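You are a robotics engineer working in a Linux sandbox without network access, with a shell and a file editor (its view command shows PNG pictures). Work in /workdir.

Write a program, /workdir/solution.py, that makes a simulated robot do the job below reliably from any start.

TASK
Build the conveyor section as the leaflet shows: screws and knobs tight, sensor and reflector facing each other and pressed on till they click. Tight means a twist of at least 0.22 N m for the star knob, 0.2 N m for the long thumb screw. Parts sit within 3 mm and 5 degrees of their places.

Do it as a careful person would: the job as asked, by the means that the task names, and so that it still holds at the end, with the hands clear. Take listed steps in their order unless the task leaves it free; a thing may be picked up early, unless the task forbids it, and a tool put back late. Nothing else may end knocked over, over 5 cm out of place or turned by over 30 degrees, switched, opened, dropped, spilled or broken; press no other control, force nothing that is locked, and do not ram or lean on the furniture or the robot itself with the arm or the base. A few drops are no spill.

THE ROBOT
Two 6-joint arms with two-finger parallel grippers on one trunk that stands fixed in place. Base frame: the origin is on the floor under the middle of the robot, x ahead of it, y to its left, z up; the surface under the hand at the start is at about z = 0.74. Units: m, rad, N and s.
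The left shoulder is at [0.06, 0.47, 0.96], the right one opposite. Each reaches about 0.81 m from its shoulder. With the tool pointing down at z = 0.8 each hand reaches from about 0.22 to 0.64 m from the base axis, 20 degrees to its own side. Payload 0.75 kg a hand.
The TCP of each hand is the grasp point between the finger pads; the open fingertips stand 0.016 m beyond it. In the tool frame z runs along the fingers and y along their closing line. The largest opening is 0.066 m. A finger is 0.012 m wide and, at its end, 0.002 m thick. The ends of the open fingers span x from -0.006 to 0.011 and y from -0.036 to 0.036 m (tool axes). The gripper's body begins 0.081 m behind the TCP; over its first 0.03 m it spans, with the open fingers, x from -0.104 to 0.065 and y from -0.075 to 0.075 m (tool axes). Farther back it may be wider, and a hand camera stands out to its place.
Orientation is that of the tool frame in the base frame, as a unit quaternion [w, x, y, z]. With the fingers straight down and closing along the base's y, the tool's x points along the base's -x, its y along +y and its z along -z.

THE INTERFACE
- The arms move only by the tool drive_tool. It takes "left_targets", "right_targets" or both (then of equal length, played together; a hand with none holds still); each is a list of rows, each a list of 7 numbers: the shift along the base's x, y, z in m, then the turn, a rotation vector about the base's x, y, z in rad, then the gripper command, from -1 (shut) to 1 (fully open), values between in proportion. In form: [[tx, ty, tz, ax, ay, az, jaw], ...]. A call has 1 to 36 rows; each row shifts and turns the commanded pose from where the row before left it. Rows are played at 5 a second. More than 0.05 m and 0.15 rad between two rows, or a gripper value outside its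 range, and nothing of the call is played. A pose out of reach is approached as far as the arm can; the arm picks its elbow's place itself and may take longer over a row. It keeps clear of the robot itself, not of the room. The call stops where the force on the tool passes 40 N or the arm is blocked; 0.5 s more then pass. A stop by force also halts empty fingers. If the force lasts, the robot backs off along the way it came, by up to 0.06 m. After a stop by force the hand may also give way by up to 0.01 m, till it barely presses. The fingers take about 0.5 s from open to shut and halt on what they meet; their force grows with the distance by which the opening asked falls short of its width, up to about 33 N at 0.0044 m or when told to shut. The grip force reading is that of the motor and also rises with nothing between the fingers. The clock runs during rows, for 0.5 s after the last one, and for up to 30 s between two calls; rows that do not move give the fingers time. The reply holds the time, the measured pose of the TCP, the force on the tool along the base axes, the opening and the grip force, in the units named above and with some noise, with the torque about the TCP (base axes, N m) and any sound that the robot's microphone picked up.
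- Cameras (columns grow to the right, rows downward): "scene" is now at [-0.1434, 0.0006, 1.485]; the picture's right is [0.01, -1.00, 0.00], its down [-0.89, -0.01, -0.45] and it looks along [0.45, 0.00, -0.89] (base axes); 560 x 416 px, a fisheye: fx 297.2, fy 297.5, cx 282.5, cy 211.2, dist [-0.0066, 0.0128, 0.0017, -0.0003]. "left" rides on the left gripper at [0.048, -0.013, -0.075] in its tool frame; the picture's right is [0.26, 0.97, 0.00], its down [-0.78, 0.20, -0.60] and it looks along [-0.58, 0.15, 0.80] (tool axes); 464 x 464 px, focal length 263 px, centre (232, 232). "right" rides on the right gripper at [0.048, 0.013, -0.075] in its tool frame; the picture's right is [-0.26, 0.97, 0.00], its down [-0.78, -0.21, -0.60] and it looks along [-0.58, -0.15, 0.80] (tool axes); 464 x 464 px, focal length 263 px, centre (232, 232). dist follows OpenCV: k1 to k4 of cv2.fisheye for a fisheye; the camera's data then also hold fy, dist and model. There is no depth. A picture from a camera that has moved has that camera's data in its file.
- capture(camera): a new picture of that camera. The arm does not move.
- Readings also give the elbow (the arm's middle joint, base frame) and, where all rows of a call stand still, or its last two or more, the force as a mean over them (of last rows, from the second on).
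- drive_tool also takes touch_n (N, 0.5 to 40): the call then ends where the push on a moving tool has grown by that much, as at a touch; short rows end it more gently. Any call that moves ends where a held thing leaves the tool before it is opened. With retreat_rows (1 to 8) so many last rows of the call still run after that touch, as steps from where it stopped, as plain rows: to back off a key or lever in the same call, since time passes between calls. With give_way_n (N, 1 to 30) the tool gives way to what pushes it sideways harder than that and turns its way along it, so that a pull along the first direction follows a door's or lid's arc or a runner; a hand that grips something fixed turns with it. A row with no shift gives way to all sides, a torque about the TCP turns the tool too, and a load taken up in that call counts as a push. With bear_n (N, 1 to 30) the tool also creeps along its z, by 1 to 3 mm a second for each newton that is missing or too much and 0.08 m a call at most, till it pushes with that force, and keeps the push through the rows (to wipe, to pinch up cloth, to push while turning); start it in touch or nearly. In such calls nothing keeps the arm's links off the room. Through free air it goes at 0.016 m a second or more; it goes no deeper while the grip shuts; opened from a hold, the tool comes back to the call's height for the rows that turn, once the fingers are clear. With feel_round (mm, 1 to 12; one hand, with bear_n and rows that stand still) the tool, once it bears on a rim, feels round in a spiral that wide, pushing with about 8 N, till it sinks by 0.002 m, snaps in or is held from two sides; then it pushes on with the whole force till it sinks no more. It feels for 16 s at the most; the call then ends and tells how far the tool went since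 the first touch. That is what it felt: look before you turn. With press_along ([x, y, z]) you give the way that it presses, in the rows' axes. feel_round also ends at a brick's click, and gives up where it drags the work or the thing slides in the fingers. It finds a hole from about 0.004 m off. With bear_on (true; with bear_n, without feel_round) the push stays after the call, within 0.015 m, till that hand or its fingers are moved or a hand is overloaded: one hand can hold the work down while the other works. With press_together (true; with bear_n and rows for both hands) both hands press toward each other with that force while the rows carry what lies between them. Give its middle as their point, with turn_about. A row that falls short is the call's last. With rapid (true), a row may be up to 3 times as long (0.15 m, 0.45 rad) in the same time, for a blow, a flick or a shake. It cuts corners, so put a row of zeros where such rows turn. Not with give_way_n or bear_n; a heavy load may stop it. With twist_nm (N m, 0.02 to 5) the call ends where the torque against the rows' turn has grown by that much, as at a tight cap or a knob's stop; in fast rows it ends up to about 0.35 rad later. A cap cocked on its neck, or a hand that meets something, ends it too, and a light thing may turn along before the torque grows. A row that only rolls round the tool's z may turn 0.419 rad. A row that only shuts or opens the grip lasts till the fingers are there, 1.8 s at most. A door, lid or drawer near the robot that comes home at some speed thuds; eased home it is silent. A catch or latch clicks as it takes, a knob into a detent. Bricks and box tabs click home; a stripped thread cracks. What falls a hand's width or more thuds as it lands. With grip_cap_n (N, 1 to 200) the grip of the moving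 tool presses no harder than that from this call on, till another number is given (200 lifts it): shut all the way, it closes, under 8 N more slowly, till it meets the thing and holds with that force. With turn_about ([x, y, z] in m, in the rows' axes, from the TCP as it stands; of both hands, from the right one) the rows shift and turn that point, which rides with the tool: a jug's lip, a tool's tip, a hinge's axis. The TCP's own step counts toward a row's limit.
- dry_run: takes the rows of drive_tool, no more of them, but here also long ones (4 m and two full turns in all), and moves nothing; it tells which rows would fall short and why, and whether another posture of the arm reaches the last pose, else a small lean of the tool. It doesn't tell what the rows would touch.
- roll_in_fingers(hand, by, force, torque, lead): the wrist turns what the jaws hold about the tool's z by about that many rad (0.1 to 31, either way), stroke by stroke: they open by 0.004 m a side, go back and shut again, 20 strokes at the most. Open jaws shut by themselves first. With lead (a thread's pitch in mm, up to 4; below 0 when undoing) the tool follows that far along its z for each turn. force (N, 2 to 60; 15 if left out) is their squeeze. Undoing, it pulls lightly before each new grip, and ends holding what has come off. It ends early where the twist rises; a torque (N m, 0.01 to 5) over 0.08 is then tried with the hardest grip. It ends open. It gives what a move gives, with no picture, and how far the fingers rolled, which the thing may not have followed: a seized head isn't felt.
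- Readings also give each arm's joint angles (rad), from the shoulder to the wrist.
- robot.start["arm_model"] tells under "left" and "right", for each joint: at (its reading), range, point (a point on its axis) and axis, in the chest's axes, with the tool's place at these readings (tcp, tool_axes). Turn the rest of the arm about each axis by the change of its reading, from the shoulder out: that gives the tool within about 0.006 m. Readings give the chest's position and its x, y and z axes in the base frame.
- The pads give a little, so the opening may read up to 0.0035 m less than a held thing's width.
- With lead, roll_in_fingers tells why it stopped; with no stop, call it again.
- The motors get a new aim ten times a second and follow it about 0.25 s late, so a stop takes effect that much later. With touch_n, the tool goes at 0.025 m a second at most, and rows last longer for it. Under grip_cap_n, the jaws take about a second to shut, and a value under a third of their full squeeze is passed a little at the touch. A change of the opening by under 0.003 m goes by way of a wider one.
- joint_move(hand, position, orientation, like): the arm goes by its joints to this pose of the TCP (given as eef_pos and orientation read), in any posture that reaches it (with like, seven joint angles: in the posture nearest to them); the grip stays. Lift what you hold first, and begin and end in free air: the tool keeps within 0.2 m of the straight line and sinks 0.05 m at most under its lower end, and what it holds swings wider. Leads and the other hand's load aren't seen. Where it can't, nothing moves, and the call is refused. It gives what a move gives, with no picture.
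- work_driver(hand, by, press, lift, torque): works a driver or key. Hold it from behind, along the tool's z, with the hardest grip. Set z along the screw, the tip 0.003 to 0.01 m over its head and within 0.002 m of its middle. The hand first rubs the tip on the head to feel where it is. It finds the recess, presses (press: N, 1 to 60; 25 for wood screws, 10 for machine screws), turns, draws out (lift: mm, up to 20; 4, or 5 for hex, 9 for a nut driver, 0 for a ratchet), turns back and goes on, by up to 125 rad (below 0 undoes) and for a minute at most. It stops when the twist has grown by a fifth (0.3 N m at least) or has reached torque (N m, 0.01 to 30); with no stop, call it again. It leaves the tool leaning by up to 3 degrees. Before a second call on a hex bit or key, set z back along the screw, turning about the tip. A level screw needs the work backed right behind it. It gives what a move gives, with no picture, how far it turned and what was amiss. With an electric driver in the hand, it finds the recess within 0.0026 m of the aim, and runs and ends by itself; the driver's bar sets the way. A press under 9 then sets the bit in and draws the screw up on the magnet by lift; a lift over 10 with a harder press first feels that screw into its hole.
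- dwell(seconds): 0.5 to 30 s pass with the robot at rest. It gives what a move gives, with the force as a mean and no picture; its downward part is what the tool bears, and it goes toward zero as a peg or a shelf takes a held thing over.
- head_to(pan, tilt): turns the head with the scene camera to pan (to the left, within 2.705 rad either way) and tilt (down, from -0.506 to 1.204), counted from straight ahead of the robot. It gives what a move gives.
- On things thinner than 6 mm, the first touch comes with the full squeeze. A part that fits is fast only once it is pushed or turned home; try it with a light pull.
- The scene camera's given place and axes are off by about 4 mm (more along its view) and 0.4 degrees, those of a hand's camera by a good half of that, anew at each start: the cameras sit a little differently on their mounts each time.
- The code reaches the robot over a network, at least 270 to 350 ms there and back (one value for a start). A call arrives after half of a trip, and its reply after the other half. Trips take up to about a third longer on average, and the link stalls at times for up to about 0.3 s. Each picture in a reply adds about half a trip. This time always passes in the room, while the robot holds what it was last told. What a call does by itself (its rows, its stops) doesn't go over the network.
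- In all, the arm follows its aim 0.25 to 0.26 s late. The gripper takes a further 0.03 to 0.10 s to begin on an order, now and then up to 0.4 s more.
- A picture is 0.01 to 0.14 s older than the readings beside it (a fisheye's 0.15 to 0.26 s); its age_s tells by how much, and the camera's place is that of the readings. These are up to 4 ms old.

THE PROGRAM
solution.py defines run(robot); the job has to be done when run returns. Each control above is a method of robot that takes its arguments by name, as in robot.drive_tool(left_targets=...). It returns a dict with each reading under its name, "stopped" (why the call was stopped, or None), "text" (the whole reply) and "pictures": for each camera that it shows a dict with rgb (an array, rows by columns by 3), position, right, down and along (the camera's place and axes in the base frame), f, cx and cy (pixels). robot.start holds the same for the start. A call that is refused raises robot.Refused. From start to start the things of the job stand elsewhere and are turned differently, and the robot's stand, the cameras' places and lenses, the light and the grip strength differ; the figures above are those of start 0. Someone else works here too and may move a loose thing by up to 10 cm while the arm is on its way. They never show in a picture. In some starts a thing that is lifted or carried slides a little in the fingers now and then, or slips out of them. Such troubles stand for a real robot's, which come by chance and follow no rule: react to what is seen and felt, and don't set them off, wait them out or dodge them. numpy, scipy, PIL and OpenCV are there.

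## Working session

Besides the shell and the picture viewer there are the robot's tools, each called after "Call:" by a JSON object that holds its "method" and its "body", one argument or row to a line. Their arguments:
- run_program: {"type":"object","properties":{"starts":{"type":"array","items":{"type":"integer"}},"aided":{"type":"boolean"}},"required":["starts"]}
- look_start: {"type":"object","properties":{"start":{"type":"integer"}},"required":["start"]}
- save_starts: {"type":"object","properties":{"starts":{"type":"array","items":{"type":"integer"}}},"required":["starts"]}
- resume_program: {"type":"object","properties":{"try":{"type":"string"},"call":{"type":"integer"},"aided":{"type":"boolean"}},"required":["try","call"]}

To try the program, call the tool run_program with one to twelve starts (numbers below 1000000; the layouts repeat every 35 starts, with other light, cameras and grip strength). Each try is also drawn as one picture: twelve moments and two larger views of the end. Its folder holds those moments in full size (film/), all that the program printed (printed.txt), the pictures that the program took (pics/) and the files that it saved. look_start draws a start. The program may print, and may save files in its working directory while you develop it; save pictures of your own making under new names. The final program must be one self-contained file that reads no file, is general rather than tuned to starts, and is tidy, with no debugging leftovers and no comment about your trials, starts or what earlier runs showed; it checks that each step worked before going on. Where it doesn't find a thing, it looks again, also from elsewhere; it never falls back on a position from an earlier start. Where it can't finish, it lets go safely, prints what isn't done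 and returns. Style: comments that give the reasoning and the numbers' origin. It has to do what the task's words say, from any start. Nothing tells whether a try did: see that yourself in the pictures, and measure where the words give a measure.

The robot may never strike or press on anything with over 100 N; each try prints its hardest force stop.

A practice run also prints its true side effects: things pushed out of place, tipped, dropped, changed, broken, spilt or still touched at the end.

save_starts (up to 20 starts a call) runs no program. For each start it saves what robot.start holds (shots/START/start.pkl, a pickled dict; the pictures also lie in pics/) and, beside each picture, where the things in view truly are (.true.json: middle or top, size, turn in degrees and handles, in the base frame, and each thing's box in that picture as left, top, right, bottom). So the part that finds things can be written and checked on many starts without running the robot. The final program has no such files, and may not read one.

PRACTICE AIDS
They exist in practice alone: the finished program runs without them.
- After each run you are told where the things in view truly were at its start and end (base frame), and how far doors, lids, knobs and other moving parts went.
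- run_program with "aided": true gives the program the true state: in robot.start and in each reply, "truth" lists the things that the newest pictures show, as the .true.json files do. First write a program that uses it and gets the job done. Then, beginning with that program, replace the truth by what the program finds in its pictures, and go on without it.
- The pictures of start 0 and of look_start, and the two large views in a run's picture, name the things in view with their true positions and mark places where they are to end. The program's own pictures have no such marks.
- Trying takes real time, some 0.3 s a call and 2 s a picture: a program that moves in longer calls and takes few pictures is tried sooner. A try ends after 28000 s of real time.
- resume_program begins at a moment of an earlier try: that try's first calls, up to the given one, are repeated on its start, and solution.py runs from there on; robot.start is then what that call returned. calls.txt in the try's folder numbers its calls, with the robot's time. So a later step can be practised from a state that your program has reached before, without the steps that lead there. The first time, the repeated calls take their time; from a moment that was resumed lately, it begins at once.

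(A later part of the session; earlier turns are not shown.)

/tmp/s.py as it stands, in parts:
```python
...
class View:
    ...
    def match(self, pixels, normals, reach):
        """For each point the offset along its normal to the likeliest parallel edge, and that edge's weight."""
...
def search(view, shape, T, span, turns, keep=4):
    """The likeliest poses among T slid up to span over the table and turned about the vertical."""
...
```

```bash
cd /workdir; grep -h "mount" runs/033_start*/log.txt | awk 'NR%4==0' | cut -c1-80 | head -30; awk '/checkpoint.*tightening the near thumb/{c++} c>=1' runs/033_start1036/log.txt | grep -vE "merit|guess|lead" | cut -c1-170 | head -70
```

```text
   mount left 0.87 [-1.  -1.1  0.1 -0.   0.  -0.1]
   mount right 0.84 [ 3.  -0.1  0.8 -0.1  0.1  0.1]
   mount left 0.91 [-0.7 -0.9  3.4  0.   0.  -0.1]
   mount right 0.83 [ 0.6 -2.5 -0.   0.2  0.1 -0.1]
   mount left 0.88 [-0.  -0.6  0.9 -0.  -0.  -0.1]
   mount right 0.89 [-2.1  0.8 -1.  -0.  -0.1  0.2]
   mount left 0.92 [-1.1 -1.4  0.2  0.1 -0.  -0.1]
   mount right 0.91 [ 1.1  2.4  1.8  0.  -0.   0.1]
   mount left 0.79 [ 2.8 -3.   0.3  0.  -0.  -0.1]
   mount right 0.80 [-0.4 -2.   0.3  0.  -0.2  0.1]
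   mount left 0.88 [-1.5  0.6 -1.3 -0.1 -0.1 -0.1]
   mount right 0.92 [-2.6  1.3  0.3 -0.  -0.  -0. ]
   mount left 0.88 [ 2.   0.6 -2.6 -0.  -0.  -0. ]
   mount right 0.86 [-2.  -2.1  1.  -0.1 -0.   0.2]
   mount left 0.83 [-1.7  0.9 -0.6 -0.  -0.1 -0. ]
   mount right 0.83 [-0.9  0.9  0.3  0.  -0.   0.1]
   mount left 0.91 [ 1.9  1.8 -1.2 -0.1  0.1 -0.1]
   mount right 0.93 [-0.   0.9 -1.8 -0.1  0.   0.1]
   mount left 0.87 [ 1.1  0.1 -1.4 -0.1 -0.1 -0. ]
   mount right 0.91 [ 3.3  0.  -4.2  0.1  0.   0.1]
   mount left 0.94 [ 3.8 -1.8 -2.  -0.1  0.   0.1]
   mount right 0.85 [-1.9 -1.1  0.1 -0.  -0.   0. ]
   mount left 0.85 [ 3.   0.5 -4.8 -0.1 -0.   0.1]
   mount right 0.91 [ 0.4 -2.2 -0.2 -0.   0.  -0. ]
== checkpoint 541 tightening the near thumb screw t=1046
1050.8 p149 frame right score 0.54 n 142 [ 0.4 -0.5  0.1 -0.1  0.  -0.1]
1050.8 p150 seated thumb screw right score 0.49 n 84 [-1.2  0.4  0.1 -4.3  1.6 -0.1]
   straddle [0.2 0.7 1.7] lean [-5.24  0.31 -0.  ] False
1066.2 stroke 0 w 24.3 turned 5.69 0.03 [ 0.5 -2.5 -0.7] [-1.9 -3.5  2.2] None 
   straddle [-0.7 -0.2  0.2] lean [0. 0. 0.] True
TROUBLE tightening the near thumb screw the grip on the thumb screw closed to 0 mm
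== checkpoint 563 tightening the near thumb screw t=1082
1084.0 p151 frame right score 0.54 n 138 [ 0.5 -0.4  0.1 -0.1  0.  -0.1]
1084.0 p152 seated thumb screw right score 0.29 n 99 [ 0.2 -2.4 -0.1 -6.5 -3.  -0.3]
1090.8 p153 frame right score 0.57 n 363 [-1.3  0.3 -0.3 -0.2 -0.1  0.1]
1090.8 p154 seated thumb screw right score 0.30 n 93 [ 0.9  0.7  0.1  9.2  4.  -0.5]
1092.9 p155 frame right score 0.52 n 447 [-0.9 -0.2 -0.2 -0.1 -0.1 -0. ]
1092.9 p156 seated thumb screw right score 0.33 n 96 [ 0.5  1.1  0.1  9.4  3.8 -0.6]
   straddle [0.4 0.2 0.6] lean [ 9.21  5.29 -0.  ] False
TROUBLE tightening the near thumb screw the grip on the thumb screw closed to 0 mm
== checkpoint 581 tightening the near thumb screw t=1114
1115.5 p157 frame right score 0.54 n 140 [ 0.7 -0.1  0.1 -0.1  0.1 -0.1]
1115.5 p158 seated thumb screw right score 0.23 n 101 [ 1.3 -3.1  0.1 -7.  -4.1  0.1]
1122.3 p159 frame right score 0.57 n 359 [-1.   0.1 -0.3 -0.2 -0.   0.1]
1122.3 p160 seated thumb screw right score 0.22 n 72 [-1.5 -1.  -0.   8.2 -2.9 -0.2]
1124.5 p161 frame right score 0.53 n 440 [-0.8 -0.  -0.1 -0.2 -0.   0. ]
1124.5 p162 seated thumb screw right score 0.24 n 94 [-0.5  0.6 -0.1  8.7  4.3 -0.3]
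1126.7 p163 stock right score 0.00 n 0 None
1129.6 p164 stock right score 0.00 n 0 None
1135.0 p165 stock right score 0.00 n 0 None
1141.9 p166 stock right score 0.00 n 0 None
1141.9 p167 hunt thumb screw right score 0.48 n 377 [0. 0. 0. 0. 0. 0.]
TROUBLE tightening the near thumb screw the thumb screw is no longer where it was
== checkpoint 600 fitting the near thumb screw t=1179
1180.8 p168 frame right score 0.60 n 554 [ 0.6 -0.3 -0.3 -0.2 -0.2  0.1]
1180.8 p169 seated end stop right score 0.79 n 187 [-1.8 -2.9  0.5 -0.2 -0.   3.4]
  stop off 7.2
1184.3 p170 thumb screw right score 0.58 n 124 [-0.   0.7 -1.   0.4  0.4  0.1]
plan thumb screw right 1.64 -40 37
1189.2 p171 thumb screw right score 0.64 n 123 [-0.6 -0.2  0.2  0.4  0.4 -0.1]
  grip 24.9 of 25.0 [-0.5 -0.5  0.3  0.   0.2  0. ]
   slid? 0.53 0.70 109 [ 1.2  1.2 -2.1 -0.2  0.1  1.4]
1199.1 p172 held thumb screw right score 0.70 n 109 [-0.   1.3  2.3  0.1  0.2 -1.4]
   slid? 0.60 0.61 106 [-0.2 -0.5 -0.2  0.  -0.3 -0.5]
1204.2 p173 held thumb screw right score 0.60 n 108 [ 0.4 -0.3  0.1 -0.2 -0.2  0.3]
1204.2 p174 frame right score 0.58 n 113 [-0.5  0.1  0.1 -0.  -0.1 -0.1]
  align [ -1.7   1.9 -13.    0.5  -0.1  -0.1] lean 40
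   slid? 0.61 0.61 106 [-0.2 -0.5 -0.1  0.  -0.2 -0.5]
1207.2 p175 held thumb screw right score 0.61 n 108 [ 0.4 -0.3  0.1 -0.2 -0.2  0.3]
1207.2 p176 frame right score 0.57 n 121 [-0.2  0.   0.2 -0.  -0.  -0.1]
  align [  0.9   0.8 -11.7  -0.   -0.2   0.3] lean 40
   peck 0 [0. 0.] [-0.4  1.7  6.7  0.6 -0.3  0.1]
   peck 1 [ 0.   -0.25] [ 0.7  0.1  6.6  0.4 -0.2  0.2]
   peck 2 [-0.5  -0.25] [-1.1  0.3  6.7  0.4 -0.3  0.3]
   peck 3 [-0.25 -0.75] [-1.1 -1.   6.5  0.3 -0.2  0.3]
   peck 4 [ 0.25 -1.  ] [ 0.4 -0.7  6.4  0.2 -0.2  0.3]
   peck 5 [0.75 1.25] [ 2.3  1.4  6.5  0.3 -0.2  0.1]
   peck 6 [0.5 1. ] [ 1.3  1.5  6.3  0.3 -0.5  0.1]
   peck 7 [0.   0.75] [ 1.3  1.3  6.4  0.4 -0.4 -0. ]
   peck 8 [-0.25  0.5 ] [-0.5  0.9  6.4  0.5 -0.4  0.1]
   peck 9 [ 0.25 -1.75] [ 0.1 -1.3  6.4  0.4 -0.4  0. ]
   slid? 0.54 0.55 107 [ 0.9 -1.5 -1.6  0.1  1.  -1.2]
1235.9 p177 held thumb screw right score 0.54 n 108 [ 1.5 -1.1  0.4 -0.8 -0.5  0.9]
1235.9 p178 frame right score 0.65 n 108 [-0.3 -0.1  0.1 -0.   0.  -0.2]
  align [ -2.1   0.7 -13.9   0.7   0.3  -0.6] lean 40
   slid? 0.52 0.57 108 [ 1.  -1.5 -1.7  0.1  1.1 -1.2]
1238.9 p179 held thumb screw right score 0.52 n 108 [ 1.4 -1.1  0.4 -0.8 -0.5  0.9]
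1238.9 p180 frame right score 0.63 n 112 [ 0.1  0.   0.1 -0.1  0.  -0. ]
  align [  0.2   0.5 -13.    0.1  -0.   -0.2] lean 40
   peck 0 [0. 0.] [ 0.4  1.4  6.7  0.4 -0.4  0.5]
   peck 1 [ 0.  -0.5] [ 0.7 -0.4  6.6  0.5 -0.6  0. ]
   peck 2 [-1.  0.] [-2.7  0.4  6.6  0.3 -0.3  0.3]
   peck 3 [-0.75 -0.25] [ 0.6  0.   6.5  0.3 -0.4  0.3]
   peck 4 [-1.  -0.5] [-1.7  0.4  6.5 -0.  -0.5  0.5]
```

```bash
cd /workdir; for s in 1031 1042; do echo == $s; awk '/checkpoint.*tightening the far thumb/{c++} c>=1' runs/033_start$s/log.txt | grep -vE "merit|guess|lead" | cut -c1-170 | head -42; done
```

```text
== 1031
== checkpoint 459 tightening the far thumb screw t=854
 859.1 p151 frame right score 0.77 n 228 [ 0.2 -0.4 -0.   0.1 -0.1 -0.1]
 859.1 p152 seated thumb screw right score 0.43 n 85 [-1.1  0.1  0.2 -3.2  3.8 -0.1]
   straddle [ 0.1 -0.5 -0.4] lean [-3.6   3.24 -0.  ] False
TROUBLE tightening the far thumb screw the grip on the thumb screw closed to 0 mm
== checkpoint 470 tightening the far thumb screw t=872
 872.5 p153 frame right score 0.75 n 221 [-0.2 -0.3  0.   0.  -0.   0. ]
 872.5 p154 seated thumb screw right score 0.28 n 71 [ 0.9 -0.8 -0.1 -0.2  8.6  0. ]
 879.2 p155 frame right score 0.62 n 106 [ 0.7  0.1  0.2 -0.  -0.   0. ]
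 879.2 p156 seated thumb screw right score 0.24 n 82 [ 0.6 -0.6 -0.  -5.9 -5.8 -0.1]
 881.2 p157 frame right score 0.60 n 223 [ 0.5 -0.1  0.2 -0.  -0.1  0. ]
 881.2 p158 seated thumb screw right score 0.28 n 81 [-0.2 -0.6  0.1 -4.7 -6.3  0.5]
 883.2 p159 stock right score 0.00 n 0 None
 886.1 p160 stock right score 0.00 n 0 None
 890.7 p161 stock right score 0.00 n 0 None
 896.4 p162 stock right score 0.00 n 0 None
TROUBLE tightening the far thumb screw the thumb screw is no longer where it was
== checkpoint 489 fitting the far thumb screw t=904
 906.7 p163 frame right score 0.74 n 493 [-0.1  0.8 -0.   0.  -0.   0. ]
 906.7 p164 seated end stop right score 0.79 n 176 [ 0.7  8.4  0.2 -0.2  0.1 10. ]
  stop off 13.6
 911.2 p165 thumb screw right score 0.33 n 106 [ 1.4 -3.3  0.4 -0.2  0.2 15.6]
 914.3 p166 stock right score 0.00 n 0 None
 917.3 p167 stock right score 0.00 n 0 None
 922.0 p168 stock right score 0.00 n 0 None
 927.8 p169 stock right score 0.00 n 0 None
 927.8 p170 hunt thumb screw right score 0.57 n 414 [0. 0. 0. 0. 0. 0.]
TROUBLE fitting the far thumb screw the thumb screw is no longer where it was
== checkpoint 506 fitting the far thumb screw t=964
 966.5 p171 frame right score 0.75 n 529 [ 0.1  0.2 -0.1  0.1  0.   0. ]
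 966.5 p172 seated end stop right score 0.80 n 174 [-0.1  0.   0.2 -0.3  0.  -0.1]
  stop off 13.6
 970.6 p173 thumb screw right score 0.68 n 137 [ 0.3 -0.4 -1.4 -0.6  0.6 -0.5]
plan thumb screw right 2.01 -40 37
 974.2 p174 thumb screw right score 0.67 n 142 [-0.8  1.3  0.5 -0.3  0.3  0.8]
  grip 25.0 of 25.0 [-0.7  0.2  0.9  0.3 -0.5  0.5]
   slid? 0.63 0.73 110 [-0.7 -0.3 -1.9  0.  -0.3 -0. ]
 983.7 p175 held thumb screw right score 0.63 n 109 [ 1.   0.5  0.6 -0.2  0.1  0.2]
   slid? 0.61 0.74 110 [-0.5 -0.3 -2.1  0.  -0.4 -0. ]
 989.8 p176 held thumb screw right score 0.74 n 110 [-0.9 -0.4  1.9  0.  -0.4  0. ]
 989.8 p177 frame right score 0.77 n 113 [ 0.8 -0.6  0.3 -0.1 -0.1 -0. ]
  align [  2.8  -1.1 -16.2  -0.4   0.6   0.3] lean 40
== 1042
== checkpoint 389 tightening the far thumb screw t=760
 766.1 p124 frame right score 0.74 n 143 [-0.5 -0.  -0.   0.1 -0.1  0.1]
 766.1 p125 seated thumb screw right score 0.59 n 81 [-0.9  0.1  0.5 -0.5  2.2  0.2]
   straddle [-1.1 -1.8 -4.1] lean [0. 0. 0.] False
 781.8 stroke 0 w 24.5 turned 5.69 -0.01 [ 0.6 -0.6 -0.6] [-4.7 -5.8 -5.7] None 
   straddle [-1.7  0.1  1.4] lean [0. 0. 0.] True
 796.4 stroke 1 w 24.3 turned 5.69 0.00 [ 0.3 -0.5 -0.4] [-4.8 -6.  -2.2] None 
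   straddle [-0.2  0.4  8.2] lean [0. 0. 0.] True
 808.6 stroke 2 w 0.0 turned 0.49 -0.13 [ 1.6 -0.3  2.7] [ 3.9  5.7 -0.1] stopped in row 3 (right hand): the held  
     bear 0.021 0.01 [-0.2 -0.3]
     bear 0.059 0.04 [0.5 0.6]
     bear 0.090 -0.01 [-0.7  0.3]
     bear 0.132 0.02 [-0.6  0.3]
     bear 0.164 0.01 [-0.7  0. ]
     bear 0.199 -0.01 [-0.1  0.6]
     bear 0.231 -0.02 [-0.4 -0.3]
     bear 0.267 -0.00 [-0.4 -0.2]
     bear 0.304 0.01 [0.  0.4]
     bear 0.337 0.01 [-0.2  0.1]
     bear 0.375 0.03 [-0.4 -0.2]
     bear 0.408 -0.00 [-0.   0.2]
     bear 0.443 -0.02 [-0.3 -0.4]
     bear 0.482 -0.01 [-0.2 -0.3]
     bear 0.510 -0.01 [-0.7 -0.2]
     bear 0.552 0.01 [-0.1  0. ]
     bear 0.582 -0.02 [0.1 0.2]
     bear 0.615 0.01 [0.6 0.9]
     bear 0.653 0.04 [-0.4  0.4]
     bear 0.691 0.01 [-0.1 -0.1]
 840.2 p126 frame right score 0.76 n 127 [-0.2  0.   0.   0.  -0.   0.1]
 840.2 p127 seated thumb screw right score 0.55 n 83 [-1.3 -0.7 -0.2 -0.7  1.  -0. ]
   straddle [-0.8  0.6  1. ] lean [0. 0. 0.] False
 854.3 stroke 3 w 25.0 turned 5.69 0.02 [-0.1 -0.1 -0.6] [-6.3 -8.  -3.6] None 
   straddle [ 1.7  1.7 13.4] lean [0. 0. 0.] True
TROUBLE tightening the far thumb screw the grip on the thumb screw closed to 0 mm
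== checkpoint 464 tightening the far thumb screw t=871
 872.0 p128 frame right score 0.76 n 126 [ 0.3  0.4  0.   0.  -0.   0. ]
 872.0 p129 seated thumb screw right score 0.57 n 82 [-1.2 -0.6 -0.3 -0.7  0.7 -0. ]
   straddle [1.3 2.7 5. ] lean [0. 0. 0.] False
 887.8 stroke 0 w 24.6 turned 5.68 0.00 [-1.6  0.7  0.1] [-5.5 -7.7 -7.4] None 
 904.7 p130 frame right score 0.75 n 139 [ 0.   0.1 -0.   0.  -0.   0. ]
 904.7 p131 seated thumb screw right score 0.57 n 81 [-1.5 -0.3  0.6 -0.3  2.3  0.2]
```

```bash
cd /workdir; awk '/checkpoint.*fitting the far thumb/{c++} c>=1' runs/033_start1031/log.txt | grep -vE "merit|guess|lead" | cut -c1-170 | head -64; cat dev/mont.py
```

```text
== checkpoint 396 fitting the far thumb screw t=752
 754.2 p129 frame right score 0.73 n 555 [-0.   0.1  0.3  0.1  0.1 -0. ]
 754.2 p130 seated end stop right score 0.80 n 224 [-0.1  0.  -0.1 -0.3  0.  -0. ]
  stop off 0.6
 759.9 p131 thumb screw right score 0.57 n 160 [-2.5 -1.6 -0.2 -0.   0.  -3.6]
plan thumb screw right 3.82 -52 37
 763.4 p132 thumb screw right score 0.65 n 149 [-0.5 -0.5 -1.2 -0.  -0.1 -0.2]
  grip 24.6 of 25.0 [ 0.8 -0.4 -1.   0.  -0.2  0.3]
   slid? 0.65 0.73 110 [ 0.   1.4 -1.3 -0.1  0.4  1.5]
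 771.9 p133 held thumb screw right score 0.65 n 111 [ 0.8  1.1 -0.4 -0.6 -0.  -1.2]
   slid? 0.68 0.77 111 [ 0.4  1.2 -1.7 -0.1  0.3  1.5]
 778.0 p134 held thumb screw right score 0.68 n 111 [-0.9  0.2  0.5  0.   1.  -0.7]
 778.0 p135 frame right score 0.74 n 312 [-0.4  0.6  0.8  0.2 -0.   0.1]
  align [ -0.3   2.4 -14.    0.7   0.2  -0.1] lean 52
   slid? 0.68 0.76 111 [ 0.3  1.1 -1.6 -0.1  0.3  1.4]
 780.9 p136 held thumb screw right score 0.68 n 111 [-0.9 -0.1  0.5 -0.1  0.9 -0.6]
 780.9 p137 frame right score 0.74 n 295 [-0.2  0.2  0.6  0.2 -0.   0.1]
  align [ -0.1   1.  -11.4   0.4   0.3  -0.2] lean 52
   peck 0 [0. 0.] [ 0.7  0.8  7.7  0.7 -0.6 -0.1]
   peck 1 [-0.25 -0.25] [ 1.1  0.7  7.6  0.6 -0.5 -0. ]
   peck 2 [-0.5  -0.25] [-0.1  0.5  7.4  0.6 -0.4  0.1]
   peck 3 [-0.25 -0.75] [ 0.4 -0.9  7.6  0.6 -0.5 -0.3]
   peck 4 [-1.  -0.5] [-3.4  1.3  7.1  0.7  0.  -0.1]
   peck 5 [-1.  -0.5] [-0.3 -1.8  6.9  0.5 -0.5 -0.2]
   peck 6 [-1.   -0.25] [-1.1  0.   6.9  0.2 -0.1 -0.2]
   peck 7 [-0.75  1.5 ] [-0.8  0.9  6.7  0.4 -0.5 -0.3]
   peck 8 [ 1.5  -0.75] [ 2.4 -2.2  6.5  0.8 -0.1 -0.3]
   peck 9 [ 1.5 -0.5] [ 0.5 -1.1  0.3 -0.2 -0.1  0.1]
  down [-0.3  0.2 -2.1 -0.  -0.1  0.2] [-2.5 -1.9  3. ]
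 812.0 p138 frame right score 0.72 n 351 [-0.2  0.4  0.7  0.2 -0.1  0. ]
 812.0 p139 seated thumb screw right score 0.40 n 133 [ 0.4  1.2  0.4 -4.2 -0.1 -0. ]
== checkpoint 432 fitting the near thumb screw t=812
 816.2 p140 frame right score 0.72 n 551 [ 0.7 -0.2 -0.2  0.1 -0.  -0. ]
 816.2 p141 seated end stop right score 0.77 n 175 [-0.3 -0.7 -0.  -0.2  0.   0.4]
  stop off 1.5
 821.9 p142 thumb screw right score 0.60 n 158 [-0.   0.  -0.3  0.  -0.4  0.4]
plan thumb screw right 5.34 -76 37
 824.6 p143 thumb screw right score 0.54 n 146 [-0.3 -0.1 -0.7 -0.   0.   0.1]
  grip 24.6 of 25.0 [-1.5  0.3 -1.5  0.1  0.1 -0.2]
   slid? 0.69 0.71 97 [-0.9  0.1 -0.9 -0.   0.2  0.2]
 833.1 p144 held thumb screw right score 0.69 n 98 [ 1.1  0.1  0.5 -0.   0.2 -0.2]
   slid? 0.69 0.74 96 [-0.5  0.3 -1.9 -0.   1.3  0.8]
 839.5 p145 held thumb screw right score 0.69 n 96 [ 0.  -0.5  0.9 -0.4  0.4 -0.1]
 839.5 p146 frame right score 0.62 n 67 [-0.3 -0.2 -0.2 -0.   0.1 -0. ]
  align [ -3.1   0.7 -15.1   0.5   0.4  -0.1] lean 77
   slid? 0.69 0.74 96 [-0.5  0.3 -1.9 -0.   1.3  0.8]
 842.4 p147 held thumb screw right score 0.69 n 96 [-0.  -0.5  0.9 -0.4  0.5 -0.1]
 842.4 p148 frame right score 0.65 n 43 [-0.1 -0.2 -0.1  0.   0.1 -0. ]
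  align [ -0.9  -0.4 -12.5   0.1   0.1   0.2] lean 77
   peck 0 [0. 0.] [-0.2  0.7  0.4  0.   0.1  0. ]
  down [ 1.3  0.9  0.1  0.3  0.  -0.1] [-3.9 -1.6  7.7]
 853.6 p149 frame right score 0.76 n 54 [-0.5 -0.6  0.2  0.   0.1 -0. ]
 853.6 p150 seated thumb screw right score 0.69 n 128 [-0.4  0.9 -0.7  0.4  0.2 -0. ]
== checkpoint 459 tightening the far thumb screw t=854
 859.1 p151 frame right score 0.77 n 228 [ 0.2 -0.4 -0.   0.1 -0.1 -0.1]
 859.1 p152 seated thumb screw right score 0.43 n 85 [-1.1  0.1  0.2 -3.2  3.8 -0.1]
   straddle [ 0.1 -0.5 -0.4] lean [-3.6   3.24 -0.  ] False
TROUBLE tightening the far thumb screw the grip on the thumb screw closed to 0 mm
== checkpoint 470 tightening the far thumb screw t=872
 872.5 p153 frame right score 0.75 n 221 [-0.2 -0.3  0.   0.  -0.   0. ]
 872.5 p154 seated thumb screw right score 0.28 n 71 [ 0.9 -0.8 -0.1 -0.2  8.6  0. ]
 879.2 p155 frame right score 0.62 n 106 [ 0.7  0.1  0.2 -0.  -0.   0. ]
 879.2 p156 seated thumb screw right score 0.24 n 82 [ 0.6 -0.6 -0.  -5.9 -5.8 -0.1]
 881.2 p157 frame right score 0.60 n 223 [ 0.5 -0.1  0.2 -0.  -0.1  0. ]
import sys,cv2,numpy as np,os
# usage: mont.py cols scale rot files...
cols=int(sys.argv[1]); sc=float(sys.argv[2]); rot=int(sys.argv[3]); fs=sys.argv[4:]
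ims=[]
for f in fs:
    im=cv2.imread(f)
    if rot: im=im[::-1,::-1].copy()
    im=cv2.resize(im,None,fx=sc,fy=sc,interpolation=cv2.INTER_CUBIC if sc>1 else cv2.INTER_AREA)
    cv2.putText(im,os.path.basename(f)[:-4],(3,14),0,0.5,(0,255,255),1)
    ims.append(im)
H=max(i.shape[0] for i in ims); W=max(i.shape[1] for i in ims)
ims=[cv2.copyMakeBorder(i,0,H-i.shape[0],0,W-i.shape[1],0) for i in ims]
while len(ims)%cols: ims.append(np.zeros_like(ims[0]))
cv2.imwrite('/workdir/dev/m.png',np.vstack([np.hstack(ims[i:i+cols]) for i in range(0,len(ims),cols)]))
```

```bash
cd /workdir; R=runs/033_start1031/v; python3 dev/mont.py 3 0.6 0 $R/150.jpg $R/152.jpg $R/154.jpg $R/156.jpg $R/158.jpg $R/164.jpg
```

```text
(no output)
```

View /workdir/dev/m.png

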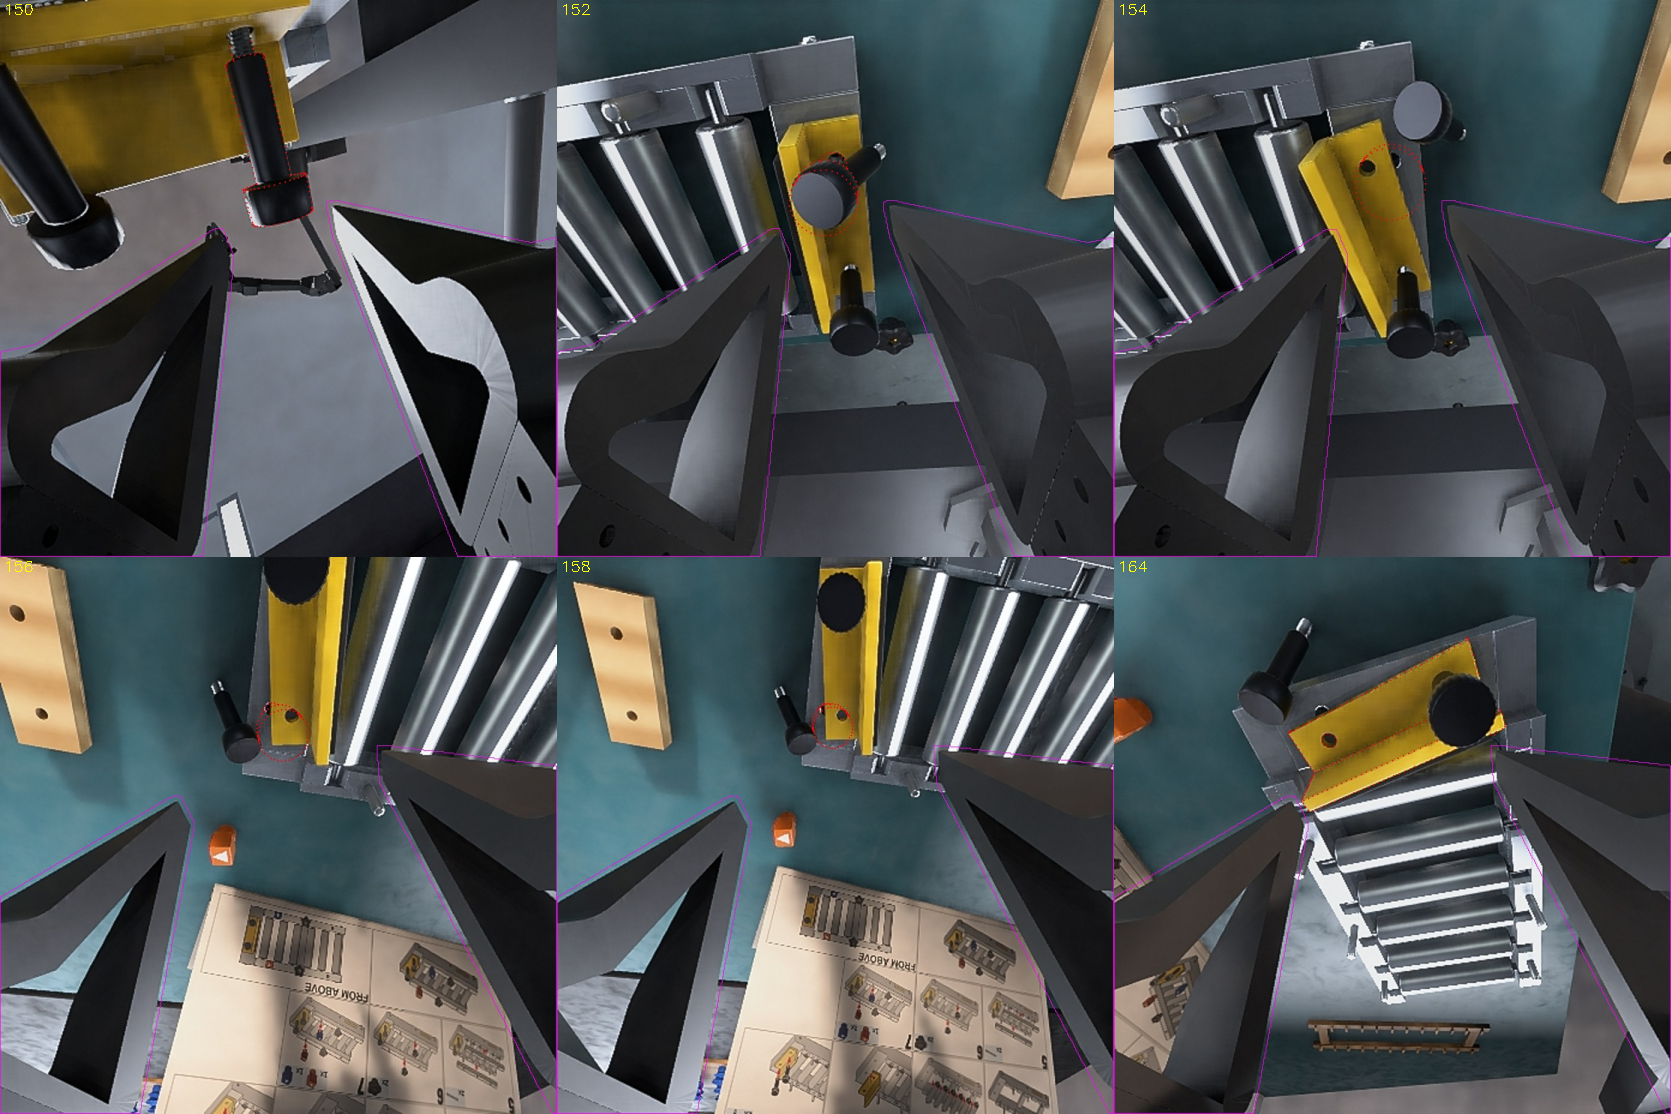

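```bash
cd /workdir; R=runs/033_start1031/v; python3 dev/mont.py 3 0.6 0 $R/136.jpg $R/139.jpg $R/141.jpg; grep -n -B1 -A8 "^#42[0-9] \|^#43[01] " runs/033_start1031/replies.txt | grep -E "^[0-9]+.#|right_eef_pos|right_gripper|heard|stopped|right_wrist" | cut -c1-220 | head -60
```

```text
6981:#420 drive_tool {'right_targets': 7}
7003:#421 drive_tool {'right_targets': 7}
7025:#422 drive_tool {'right_targets': 7}
7047:#423 drive_tool {'right_targets': 7}
7069:#424 drive_tool {'right_targets': 7}
7091:#425 drive_tool {'right_targets': 7}
7113:#426 drive_tool {'right_targets': 7}
7135:#427 drive_tool {'right_targets': 1}
7157:#428 joint_move {'hand': 'right', 'position': [0.44934110018387496, -0.2925064540495404, 0.863109077516728], 'orientation': [np.float64(-0.3276920641482969), np.float64(0.6748776342367638), np.float64(-0.58869604620
7178:#429 drive_tool {'right_targets': 1}
7202:#430 drive_tool {'right_targets': 5}
7224:#431 joint_move {'hand': 'right', 'position': [0.4494837348062072, -0.3199248256760281, 0.884866576128907], 'orientation': [np.float64(-0.3258920731090504), np.float64(0.6757356160165057), np.float64(-0.589104046212
```

View /workdir/dev/m.png

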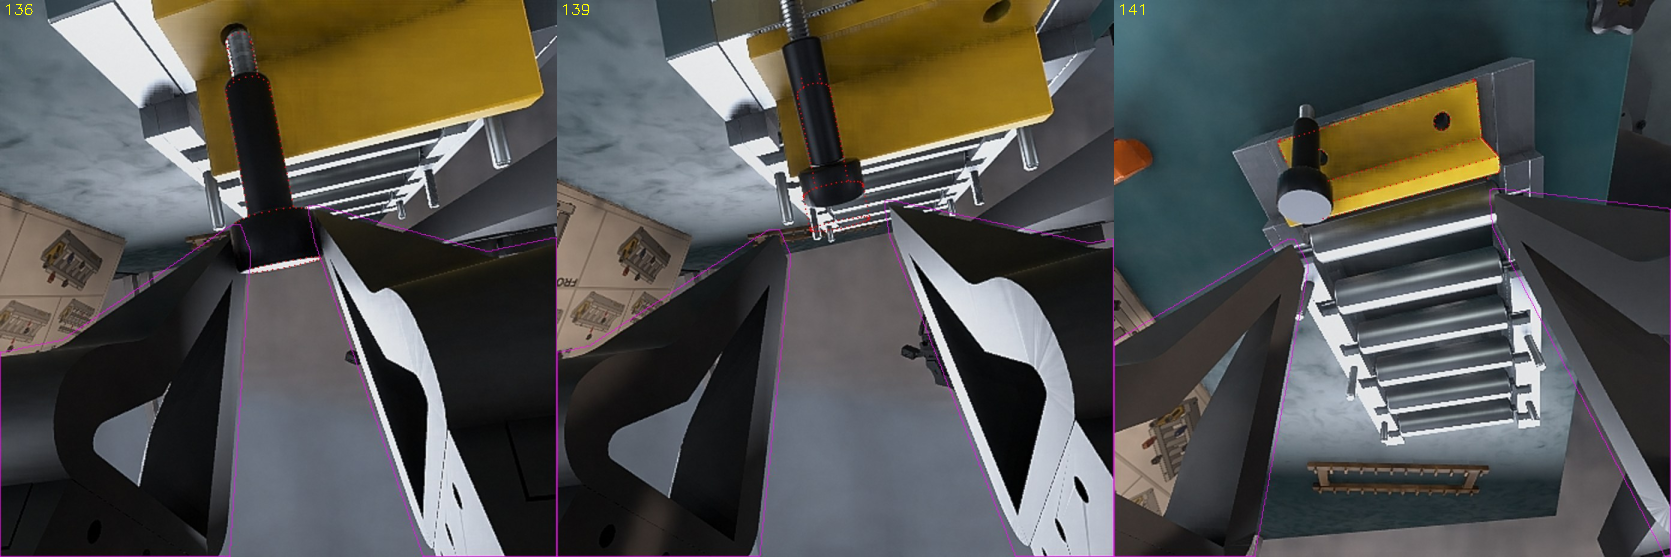

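```bash
cd /workdir; cat > /tmp/st.py <<'E'
import re,glob,sys
for f in sorted(glob.glob('/workdir/runs/03[23]_start*/log.txt')):
    on=False; out=[]
    for l in open(f):
        if 'checkpoint' in l:
            if on and out: print(f.split('/')[3][4:],' '.join(out))
            on=sys.argv[1] in l and 'fitting' in l; out=[]; z=[]
        if not on: continue
        if l.startswith('  align'):
            if not out or not out[-1].startswith('L'): out.append('L'+l.split()[-1])
        m=re.match(r'\s+peck (\d+) \[.*?\] \[(.*?)\]',l)
        if m: out.append('%.1f'%float(m[2].split()[2]))
        if l.startswith('  down'): out.append('DOWN%.1f'%float(re.findall(r'\[(.*?)\]',l)[0].split()[2]))
        m=re.search(r'seated '+sys.argv[1]+r' \w+ score (\S+) n (\d+) \[(.*?)\]',l)
        if m: v=[float(x) for x in m[3].split()]; out.append('S%s/%.0f°'%(m[1],(v[3]**2+v[4]**2)**.5))
        if 'TROUBLE' in l: out.append('T')
E
python3 /tmp/st.py "thumb screw" | cut -c1-260
```

```text
start1016 L64 0.9 DOWN0.0 S0.51/0°
start1016 L58 1.2 DOWN-1.1 S0.57/1°
start1017 L52 2.2 DOWN0.1 S0.67/0°
start1017 L52 1.3 DOWN0.6 S0.72/1°
start1018 L64 6.8 6.8 6.8 2.5 DOWN-1.0 S0.66/1°
start1018 L46 1.8 DOWN-0.6 S0.60/0°
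start1020 L58 1.4 DOWN-0.7 S0.67/0°
start1020 L76 7.6 7.3 7.4 7.5 7.2 7.4 7.2 7.3 7.2 7.3 L77 7.1 7.4 7.2 7.1 7.3 6.9 7.3 6.9 7.2 7.2 7.1 7.0 7.1 6.9 7.1 7.3 L77 7.0 6.8 6.8 6.8 6.4 6.3 6.4 6.4 6.1 6.4 6.2 6.3 6.4 6.3 6.4 6.3 6.2 6.3 6.3 6.1 6.2 6.1 6.0 6.2 T
start1020 L76 1.6 DOWN-0.8 S0.59/1°
start1021 L64 0.0 DOWN-0.4 S0.62/0°
start1021 L58 0.7 DOWN-0.7 S0.64/0°
start1022 L75 8.0 7.9 7.8 0.7 DOWN-0.0 S0.69/1°
start1022 L76 1.4 DOWN-0.8 S0.68/1°
start1024 L54 -0.5 DOWN-0.7 S0.63/1°
start1024 L46 -0.2 DOWN-0.8 S0.58/2°
start1024 T
start1024 T
start1024 T
start1026 L51 11.9 11.7 11.7 11.5 11.4 11.3 11.3 11.3 11.1 10.8 L56 12.9 12.8 12.5 -0.1 DOWN-2.6 S0.44/1° S0.20/2° S0.20/1° T
start1026 L38 2.0 DOWN1.7 S0.79/1°
start1026 L49 12.5 12.0 11.5 10.6 0.3 DOWN-3.8 S0.10/1° S0.14/1° S0.16/1° T
start1026 T
start1026 T
start1028 L48 7.7 7.6 7.5 7.5 7.5 7.2 7.5 7.4 7.4 7.1 L58 2.1 DOWN-0.5 S0.57/1°
start1028 L52 1.3 DOWN-0.4 S0.60/0°
start1029 L46 3.0 DOWN-0.4 S0.74/0°
start1029 L52 1.0 DOWN-0.8 S0.59/0°
start1030 L52 7.7 1.9 DOWN-0.3 S0.71/1°
start1030 L65 1.3 DOWN-0.3 S0.59/1°
start1031 L52 7.7 7.6 7.4 7.6 7.1 6.9 6.9 6.7 6.5 0.3 DOWN-2.1 S0.40/4°
start1031 L77 0.4 DOWN0.1 S0.69/0°
start1031 T
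start1031 L40 0.5 DOWN-1.1 S0.77/1°
start1032 L40 7.1 6.9 6.8 7.0 6.9 7.0 7.0 6.8 6.8 6.7 L47 1.9 DOWN-0.2 S0.68/1°
start1032 L46 1.4 DOWN-0.2 S0.56/1°
start1033 L52 1.7 DOWN-1.1 S0.61/1°
start1033 L39 1.8 DOWN-1.4 S0.54/0°
start1034 L50 0.4 DOWN0.1 S0.68/2°
start1034 L52 0.7 DOWN0.8 S0.70/1°
start1036 L64 2.3 DOWN-0.4 S0.52/2°
start1036 L40 6.8 6.4 6.7 6.6 6.5 6.5 6.5 6.4 6.3 6.1 L45 7.3 7.3 7.2 7.1 7.2 7.2 7.2 7.4 7.2 7.2 7.2 6.9 7.2 1.9 DOWN-0.7 S0.72/4°
start1036 L40 6.7 6.6 6.7 6.5 6.4 6.5 6.3 6.4 6.4 6.4 L40 6.7 6.6 6.6 6.5 6.5 6.6 6.5 5.4 6.1 6.3 6.6 3.2 DOWN-1.6 S0.55/8°
start1037 L70 0.8 DOWN0.1 S0.64/4°
start1037 L52 0.3 DOWN0.1 S0.65/2°
start1038 L40 0.1 DOWN-0.8 S0.66/1°
start1038 L70 1.1 DOWN0.0 S0.67/2°
start1040 L52 2.2 DOWN0.1 S0.65/1°
start1040 L58 2.0 DOWN-0.0 S0.69/1°
start1041 L52 1.9 DOWN-1.1 S0.74/0°
start1041 L52 0.5 DOWN-1.6 S0.74/1°
start1042 L64 1.7 DOWN-0.5 S0.63/1°
start1042 L52 0.8 DOWN-0.1 S0.66/1°
start1043 L64 0.3 DOWN-0.1 S0.69/0°
start1043 L46 2.6 DOWN-0.4 S0.68/1°
```

```bash
cd /workdir; for s in 033_start1036 033_start1032 032_start1028 032_start1018; do echo == $s; awk '/checkpoint/{on=($0~/fitting the (far|near) thumb/)} on' runs/$s/log.txt | grep -E "checkpoint|held|slid|stop off|peck 0|align|down|drawn|grip" | cut -c1-130 | head -48; done
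```

```text
== 033_start1036
== checkpoint 358 fitting the far thumb screw t=721
  stop off 2.4
  grip 24.5 of 25.0 [ 0.3  0.1  0.6 -0.1 -0.1 -0.1]
   slid? 0.60 0.64 89 [ 1.5  0.3 -0.2 -0.   1.3  0.4]
 740.6 p121 held thumb screw right score 0.60 n 89 [-0.9  0.8  0.2 -0.   0.1 -0.2]
   slid? 0.56 0.67 103 [ 2.3  0.1 -1.  -0.   3.3  0.5]
 747.9 p122 held thumb screw right score 0.56 n 90 [ 0.4 -0.6 -1.3 -0.2  0.1 -0.1]
  align [  1.5   1.3 -13.1   0.6   0.4  -0.6] lean 64
   slid? 0.59 0.68 103 [ 2.3  0.1 -1.  -0.   3.2  0.4]
 751.0 p124 held thumb screw right score 0.59 n 90 [ 0.5 -0.7 -1.4 -0.2  0.  -0.1]
  align [ -0.6   1.1 -11.9   0.    0.1  -0. ] lean 64
   peck 0 [0. 0.] [-0.2  0.1  2.3  0.1  0.2  0.1]
  down [ 0.3 -0.3 -0.4  0.4 -0.1  0.1] [1.9 0.4 4.1]
  drawn [-2.17  0.87  0.  ] [-0.5  0.8 -0.8  0.1 -0.1  0.1]
== checkpoint 388 fitting the near thumb screw t=767
  stop off 1.8
  grip 24.7 of 25.0 [ 1.8 -0.1  1.   0.  -0.5  0. ]
   slid? 0.65 0.69 108 [ 1.7 -2.2 -0.1  0.2  0.8 -2. ]
 793.6 p132 held thumb screw right score 0.65 n 106 [-1.9  1.1  1.3  0.5 -0.9  1.3]
   slid? 0.59 0.61 106 [ 2.1 -2.1 -1.8  0.2 -0.3 -2.1]
 802.6 p133 held thumb screw right score 0.59 n 108 [ 1.8 -1.  -0.8 -0.1 -1.4  1.3]
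  align [  2.   -0.2 -14.   -0.4  -0.   -0.2] lean 40
   slid? 0.53 0.60 112 [ 2.3 -2.4  1.4  0.2  2.3 -2. ]
 805.6 p135 held thumb screw right score 0.53 n 107 [ 1.9 -0.9 -0.8 -0.  -1.4  1.3]
  align [  1.2   0.6 -12.4   0.3  -0.1  -0. ] lean 40
   peck 0 [0. 0.] [ 0.3  0.9  6.8  0.5 -0.1 -0. ]
   slid? 0.36 0.62 109 [ 4.7 -0.9 -4.3  0.   4.8 -0.5]
 834.5 p137 held thumb screw right score 0.62 n 109 [-0.9 -6.3  0.3 -4.7  1.   0.5]
  align [  4.5   5.8 -14.    4.8  -2.8   0.7] lean 45
   slid? 0.54 0.61 109 [ 3.2  0.4 -2.7 -0.   3.3  0.3]
 837.7 p139 held thumb screw right score 0.54 n 109 [-0.   0.1 -0.   0.   0.  -0. ]
  align [  0.1   1.2 -11.5   0.1  -0.2   0.3] lean 45
   peck 0 [0. 0.] [ 1.3  1.1  7.3  0.6 -0.3 -0.2]
  down [-0.1  0.3 -0.7  0.1 -0.2  0.2] [-0.1  0.5  3. ]
  drawn [-1.85  0.05  0.  ] [ 1.1  0.2 -0.7  0.1 -0.1 -0.2]
== checkpoint 600 fitting the near thumb screw t=1179
  stop off 7.2
  grip 24.9 of 25.0 [-0.5 -0.5  0.3  0.   0.2  0. ]
   slid? 0.53 0.70 109 [ 1.2  1.2 -2.1 -0.2  0.1  1.4]
1199.1 p172 held thumb screw right score 0.70 n 109 [-0.   1.3  2.3  0.1  0.2 -1.4]
   slid? 0.60 0.61 106 [-0.2 -0.5 -0.2  0.  -0.3 -0.5]
1204.2 p173 held thumb screw right score 0.60 n 108 [ 0.4 -0.3  0.1 -0.2 -0.2  0.3]
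  align [ -1.7   1.9 -13.    0.5  -0.1  -0.1] lean 40
   slid? 0.61 0.61 106 [-0.2 -0.5 -0.1  0.  -0.2 -0.5]
1207.2 p175 held thumb screw right score 0.61 n 108 [ 0.4 -0.3  0.1 -0.2 -0.2  0.3]
  align [  0.9   0.8 -11.7  -0.   -0.2   0.3] lean 40
   peck 0 [0. 0.] [-0.4  1.7  6.7  0.6 -0.3  0.1]
   slid? 0.54 0.55 107 [ 0.9 -1.5 -1.6  0.1  1.  -1.2]
== 033_start1032
== checkpoint 378 fitting the far thumb screw t=765
  stop off 2.8
  grip 24.5 of 25.0 [ 1.4 -0.4  0.2 -0.1 -0.2  0. ]
   slid? 0.74 0.76 110 [ 1.1  0.2 -1.  -0.1  0.5  0.6]
 786.3 p119 held thumb screw right score 0.74 n 111 [-0.1  0.2  0.4  0.   0.2 -0.2]
   slid? 0.66 0.69 108 [ 0.5  0.1 -0.5 -0.1 -0.3  0.5]
 793.6 p120 held thumb screw right score 0.66 n 110 [-0.3 -0.2 -0.2  0.3  0.1 -0.3]
  align [  3.6   4.4 -10.4   0.2  -0.7   0.5] lean 40
   slid? 0.69 0.70 108 [ 0.4  0.1 -0.4 -0.1 -0.4  0.5]
 796.7 p122 held thumb screw right score 0.69 n 108 [-0.3 -0.2 -0.2  0.3  0.1 -0.3]
  align [  1.3   1.4 -11.1   0.4  -0.4  -0.2] lean 40
   peck 0 [0. 0.] [ 0.9  2.   7.1  0.4 -0.4  0.4]
   slid? 0.33 0.68 109 [ 6.1 -0.7 -6.3 -0.   6.6 -0.6]
 825.6 p124 held thumb screw right score 0.68 n 109 [-7.3 -4.9  1.  -3.6  5.6  0.4]
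  align [  8.4   5.2 -13.8   3.9  -6.   -0.5] lean 47
   slid? 0.71 0.71 109 [-0.1  0.1  0.1 -0.  -0.   0. ]
 828.9 p126 held thumb screw right score 0.71 n 109 [ 0.   0.1  0.   0.  -0.  -0. ]
  align [ -0.2  -1.5 -13.1  -0.1  -0.   -0.1] lean 47
   peck 0 [0. 0.] [-0.4  0.5  1.9  0.1  0.1 -0. ]
  down [ 0.6  0.6 -0.2  0.3 -0.1 -0. ] [-0.8 -0.6  4.5]
  drawn [-1.04  2.61  0.  ] [ 1.8 -0.  -0.2  0.3 -0.1 -0.2]
== checkpoint 430 fitting the near thumb screw t=846
  stop off 1.8
  grip 25.1 of 25.0 [ 1.6 -0.8  0.4 -0.2 -0.3  0.1]
   slid? 0.80 0.81 112 [ 0.5 -0.8  0.9  0.1 -0.1 -0.6]
 872.9 p134 held thumb screw right score 0.80 n 112 [-0.3  1.   0.4 -0.  -0.3  0.5]
   slid? 0.60 0.61 112 [ 0.4 -0.4  0.4  0.  -1.  -0.3]
 884.4 p135 held thumb screw right score 0.60 n 112 [ 0.4 -0.3 -0.6  0.2 -0.3  0.2]
  align [  2.6   2.3 -11.4   0.2  -0.4  -0.3] lean 46
   slid? 0.64 0.66 112 [ 0.5 -0.6  0.4  0.1 -0.8 -0.6]
 887.4 p137 held thumb screw right score 0.64 n 112 [ 0.5 -0.3 -0.6  0.2 -0.4  0.3]
  align [ -0.2   1.4 -12.1   0.3   0.2  -0.1] lean 46
   peck 0 [0. 0.] [-0.3 -0.6  1.4  0.  -0.2  0.2]
  down [ 0.5  0.2 -0.2  0.2  0.1 -0.2] [ 0.3 -0.8  4.7]
  drawn [-1.44 -1.12  0.  ] [ 1.6  1.3 -0.6  0.3 -0.2 -0.1]
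== 032_start1028
== checkpoint 307 fitting the far thumb screw t=621
  stop off 2.1
  grip 24.9 of 25.0 [-2.1 -0.4 -0.8  0.1  0.2  0.1]
   slid? 0.75 0.75 111 [-0.2  0.4 -0.  -0.   0.1  0.6]
 643.1 p101 held thumb screw right score 0.75 n 111 [ 0.4  0.1 -0.1 -0.1  0.2 -0.5]
   slid? 0.32 0.73 109 [-2.6 -0.2  4.1 -0.  -4.3 -0.2]
 648.2 p102 held thumb screw right score 0.73 n 109 [ 4.8 -0.7 -0.5 -0.6 -4.3  0.2]
  align [-1.1  2.6 -9.5  1.2  3.3 -0.4] lean 48
   slid? 0.70 0.70 109 [-0.4 -0.1  0.5  0.  -0.2 -0. ]
 651.3 p104 held thumb screw right score 0.70 n 109 [ 0.4 -0.1 -0.  -0.1 -0.2  0. ]
  align [ 1.1  0.9 -9.1  0.1 -0.3  0.4] lean 47
   peck 0 [0. 0.] [ 0.1  1.7  7.7 -0.  -0.3  0.3]
   slid? 0.36 0.79 111 [ 6.1 -0.9 -7.5 -0.1 10.6 -0.7]
 681.0 p106 held thumb screw right score 0.79 n 111 [-9.7  0.2  0.7  0.8 10.6  0.5]
  align [ 11.9   0.1 -13.6  -0.8 -11.2  -0.5] lean 58
   slid? 0.79 0.81 109 [ 0.2 -0.  -0.4  0.   0.1 -0.1]
 684.3 p108 held thumb screw right score 0.79 n 111 [-0.1 -0.1 -0.  -0.1  0.1  0.1]
  align [ -1.6   2.4 -13.1   0.2  -0.2   0.1] lean 58
   peck 0 [0. 0.] [-0.  -0.7  2.1  0.2 -0.  -0.2]
  down [ 0.9 -1.1 -0.5  0.  -0.1 -0.3] [-4.2 -5.4  3.8]
  drawn [ 0.87 -1.87  0.  ] [ 0.7 -0.2  0.   0.  -0.3  0.1]
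== checkpoint 360 fitting the near thumb screw t=701
  stop off 1.8
  grip 24.3 of 25.0 [ 1.4 -0.1  0.   0.1 -0.2 -0. ]
   slid? 0.74 0.75 111 [-0.1 -0.6 -0.1  0.   0.2 -0.5]
 726.5 p116 held thumb screw right score 0.74 n 111 [-0.4 -0.4  0.   0.2 -0.1  0.4]
   slid? 0.57 0.61 111 [ 0.1 -0.9 -0.8  0.1 -0.7 -1. ]
 733.9 p117 held thumb screw right score 0.57 n 111 [ 0.8  0.  -0.1  0.1 -0.6  0.4]
  align [ -0.2   1.5 -13.4   0.7   0.1  -0.3] lean 52
   slid? 0.59 0.62 111 [ 0.1 -0.9 -0.6  0.1 -0.6 -1. ]
 737.0 p119 held thumb screw right score 0.59 n 111 [ 0.8  0.1  0.   0.2 -0.7  0.5]
  align [  1.4   1.7 -10.8   0.4  -0.2  -0.2] lean 52
   peck 0 [0. 0.] [-0.6 -0.6  1.3 -0.2 -0.1 -0.1]
  down [ 0.  -0.2 -0.4 -0.2  0.2 -0.2] [-4.6 -2.9  4.1]
  drawn [-0.14 -1.84  0.  ] [ 0.1  1.4 -0.4  0.1 -0.1 -0.1]
== 032_start1018
== checkpoint 348 fitting the far thumb screw t=653
  stop off 1.5
  grip 24.8 of 25.0 [ 0.5 -0.  -0.5  0.  -0.3  0.2]
   slid? 0.72 0.78 94 [-0.5 -0.5 -0.9  0.  -0.4 -0.2]
 679.8 p108 held thumb screw right score 0.72 n 96 [ 0.1  0.9  0.4 -0.2 -0.1  0.2]
   slid? 0.60 0.69 95 [-0.1 -0.8 -1.5  0.   0.1 -0.7]
 684.9 p109 held thumb screw right score 0.60 n 97 [ 0.8  0.1  0.7 -0.  -0.7  0.3]
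  align [ -2.1   3.6 -12.1   0.7   0.4  -0.3] lean 64
   slid? 0.60 0.61 110 [ 0.4 -0.7 -2.   0.   2.6 -0.7]
 687.9 p111 held thumb screw right score 0.60 n 97 [ 0.8  0.1  0.7  0.  -0.8  0.3]
  align [ 0.9  1.8 -9.4  0.3  0.3 -0.1] lean 64
   peck 0 [0. 0.] [ 1.4  0.8  6.8  0.5  0.  -0. ]
  down [-0.1 -0.2 -1.   0.2 -0.1  0. ] [-7.2 -5.7  3.1]
  drawn [ 0.88  1.22 -0.  ] [ 0.9  1.2 -1.2  0.1 -0.4 -0.2]
== checkpoint 383 fitting the near thumb screw t=711
  stop off 1.3
  grip 25.0 of 25.0 [ 2.7  3.7  1.   0.3 -0.   0.2]
   slid? 0.64 0.67 93 [-0.4  2.4 -0.1 -0.  -0.5  2.3]
 762.9 p119 held thumb screw right score 0.64 n 93 [-0.8 -2.1  0.4 -0.2  0.1 -2. ]
   slid? 0.67 0.76 91 [-0.5  1.9  1.4 -0.  -1.8  1.8]
 773.6 p120 held thumb screw right score 0.67 n 93 [ 2.  -0.3  0.1 -0.2 -0.2 -1.8]
  set down [-0.4  0.6 -0.9 -0.1  0.   0.4]
  grip 25.0 of 25.0 [ 1.6  0.9  0.7  0.3 -0.3 -0. ]
   slid? 0.76 0.78 112 [ 1.8 -0.6  0.3  0.   0.2 -0.3]
 816.8 p123 held thumb screw right score 0.76 n 111 [-0.7  1.5  0.9  0.1 -0.1  0.3]
   slid? 0.70 0.70 112 [ 1.7 -0.4  0.3  0.  -0.2 -0.1]
 823.3 p124 held thumb screw right score 0.70 n 112 [-0.5 -1.  -1.4 -0.  -0.2  0.1]
  align [  0.6   2.3 -12.1   0.4  -0.1   0.3] lean 46
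   slid? 0.71 0.71 113 [ 1.8 -0.3  0.   0.  -0.2 -0. ]
 826.3 p126 held thumb screw right score 0.71 n 112 [-0.6 -1.1 -1.4 -0.  -0.1  0.1]
  align [  0.    0.1 -12.8   0.1  -0.1   0.2] lean 46
   peck 0 [0. 0.] [-0.9  0.9  1.8  0.2 -0.1  0.3]
  down [ 1.7  0.5 -0.6 -0.  -0.2 -0. ] [-1.7 -4.7  2.6]
```

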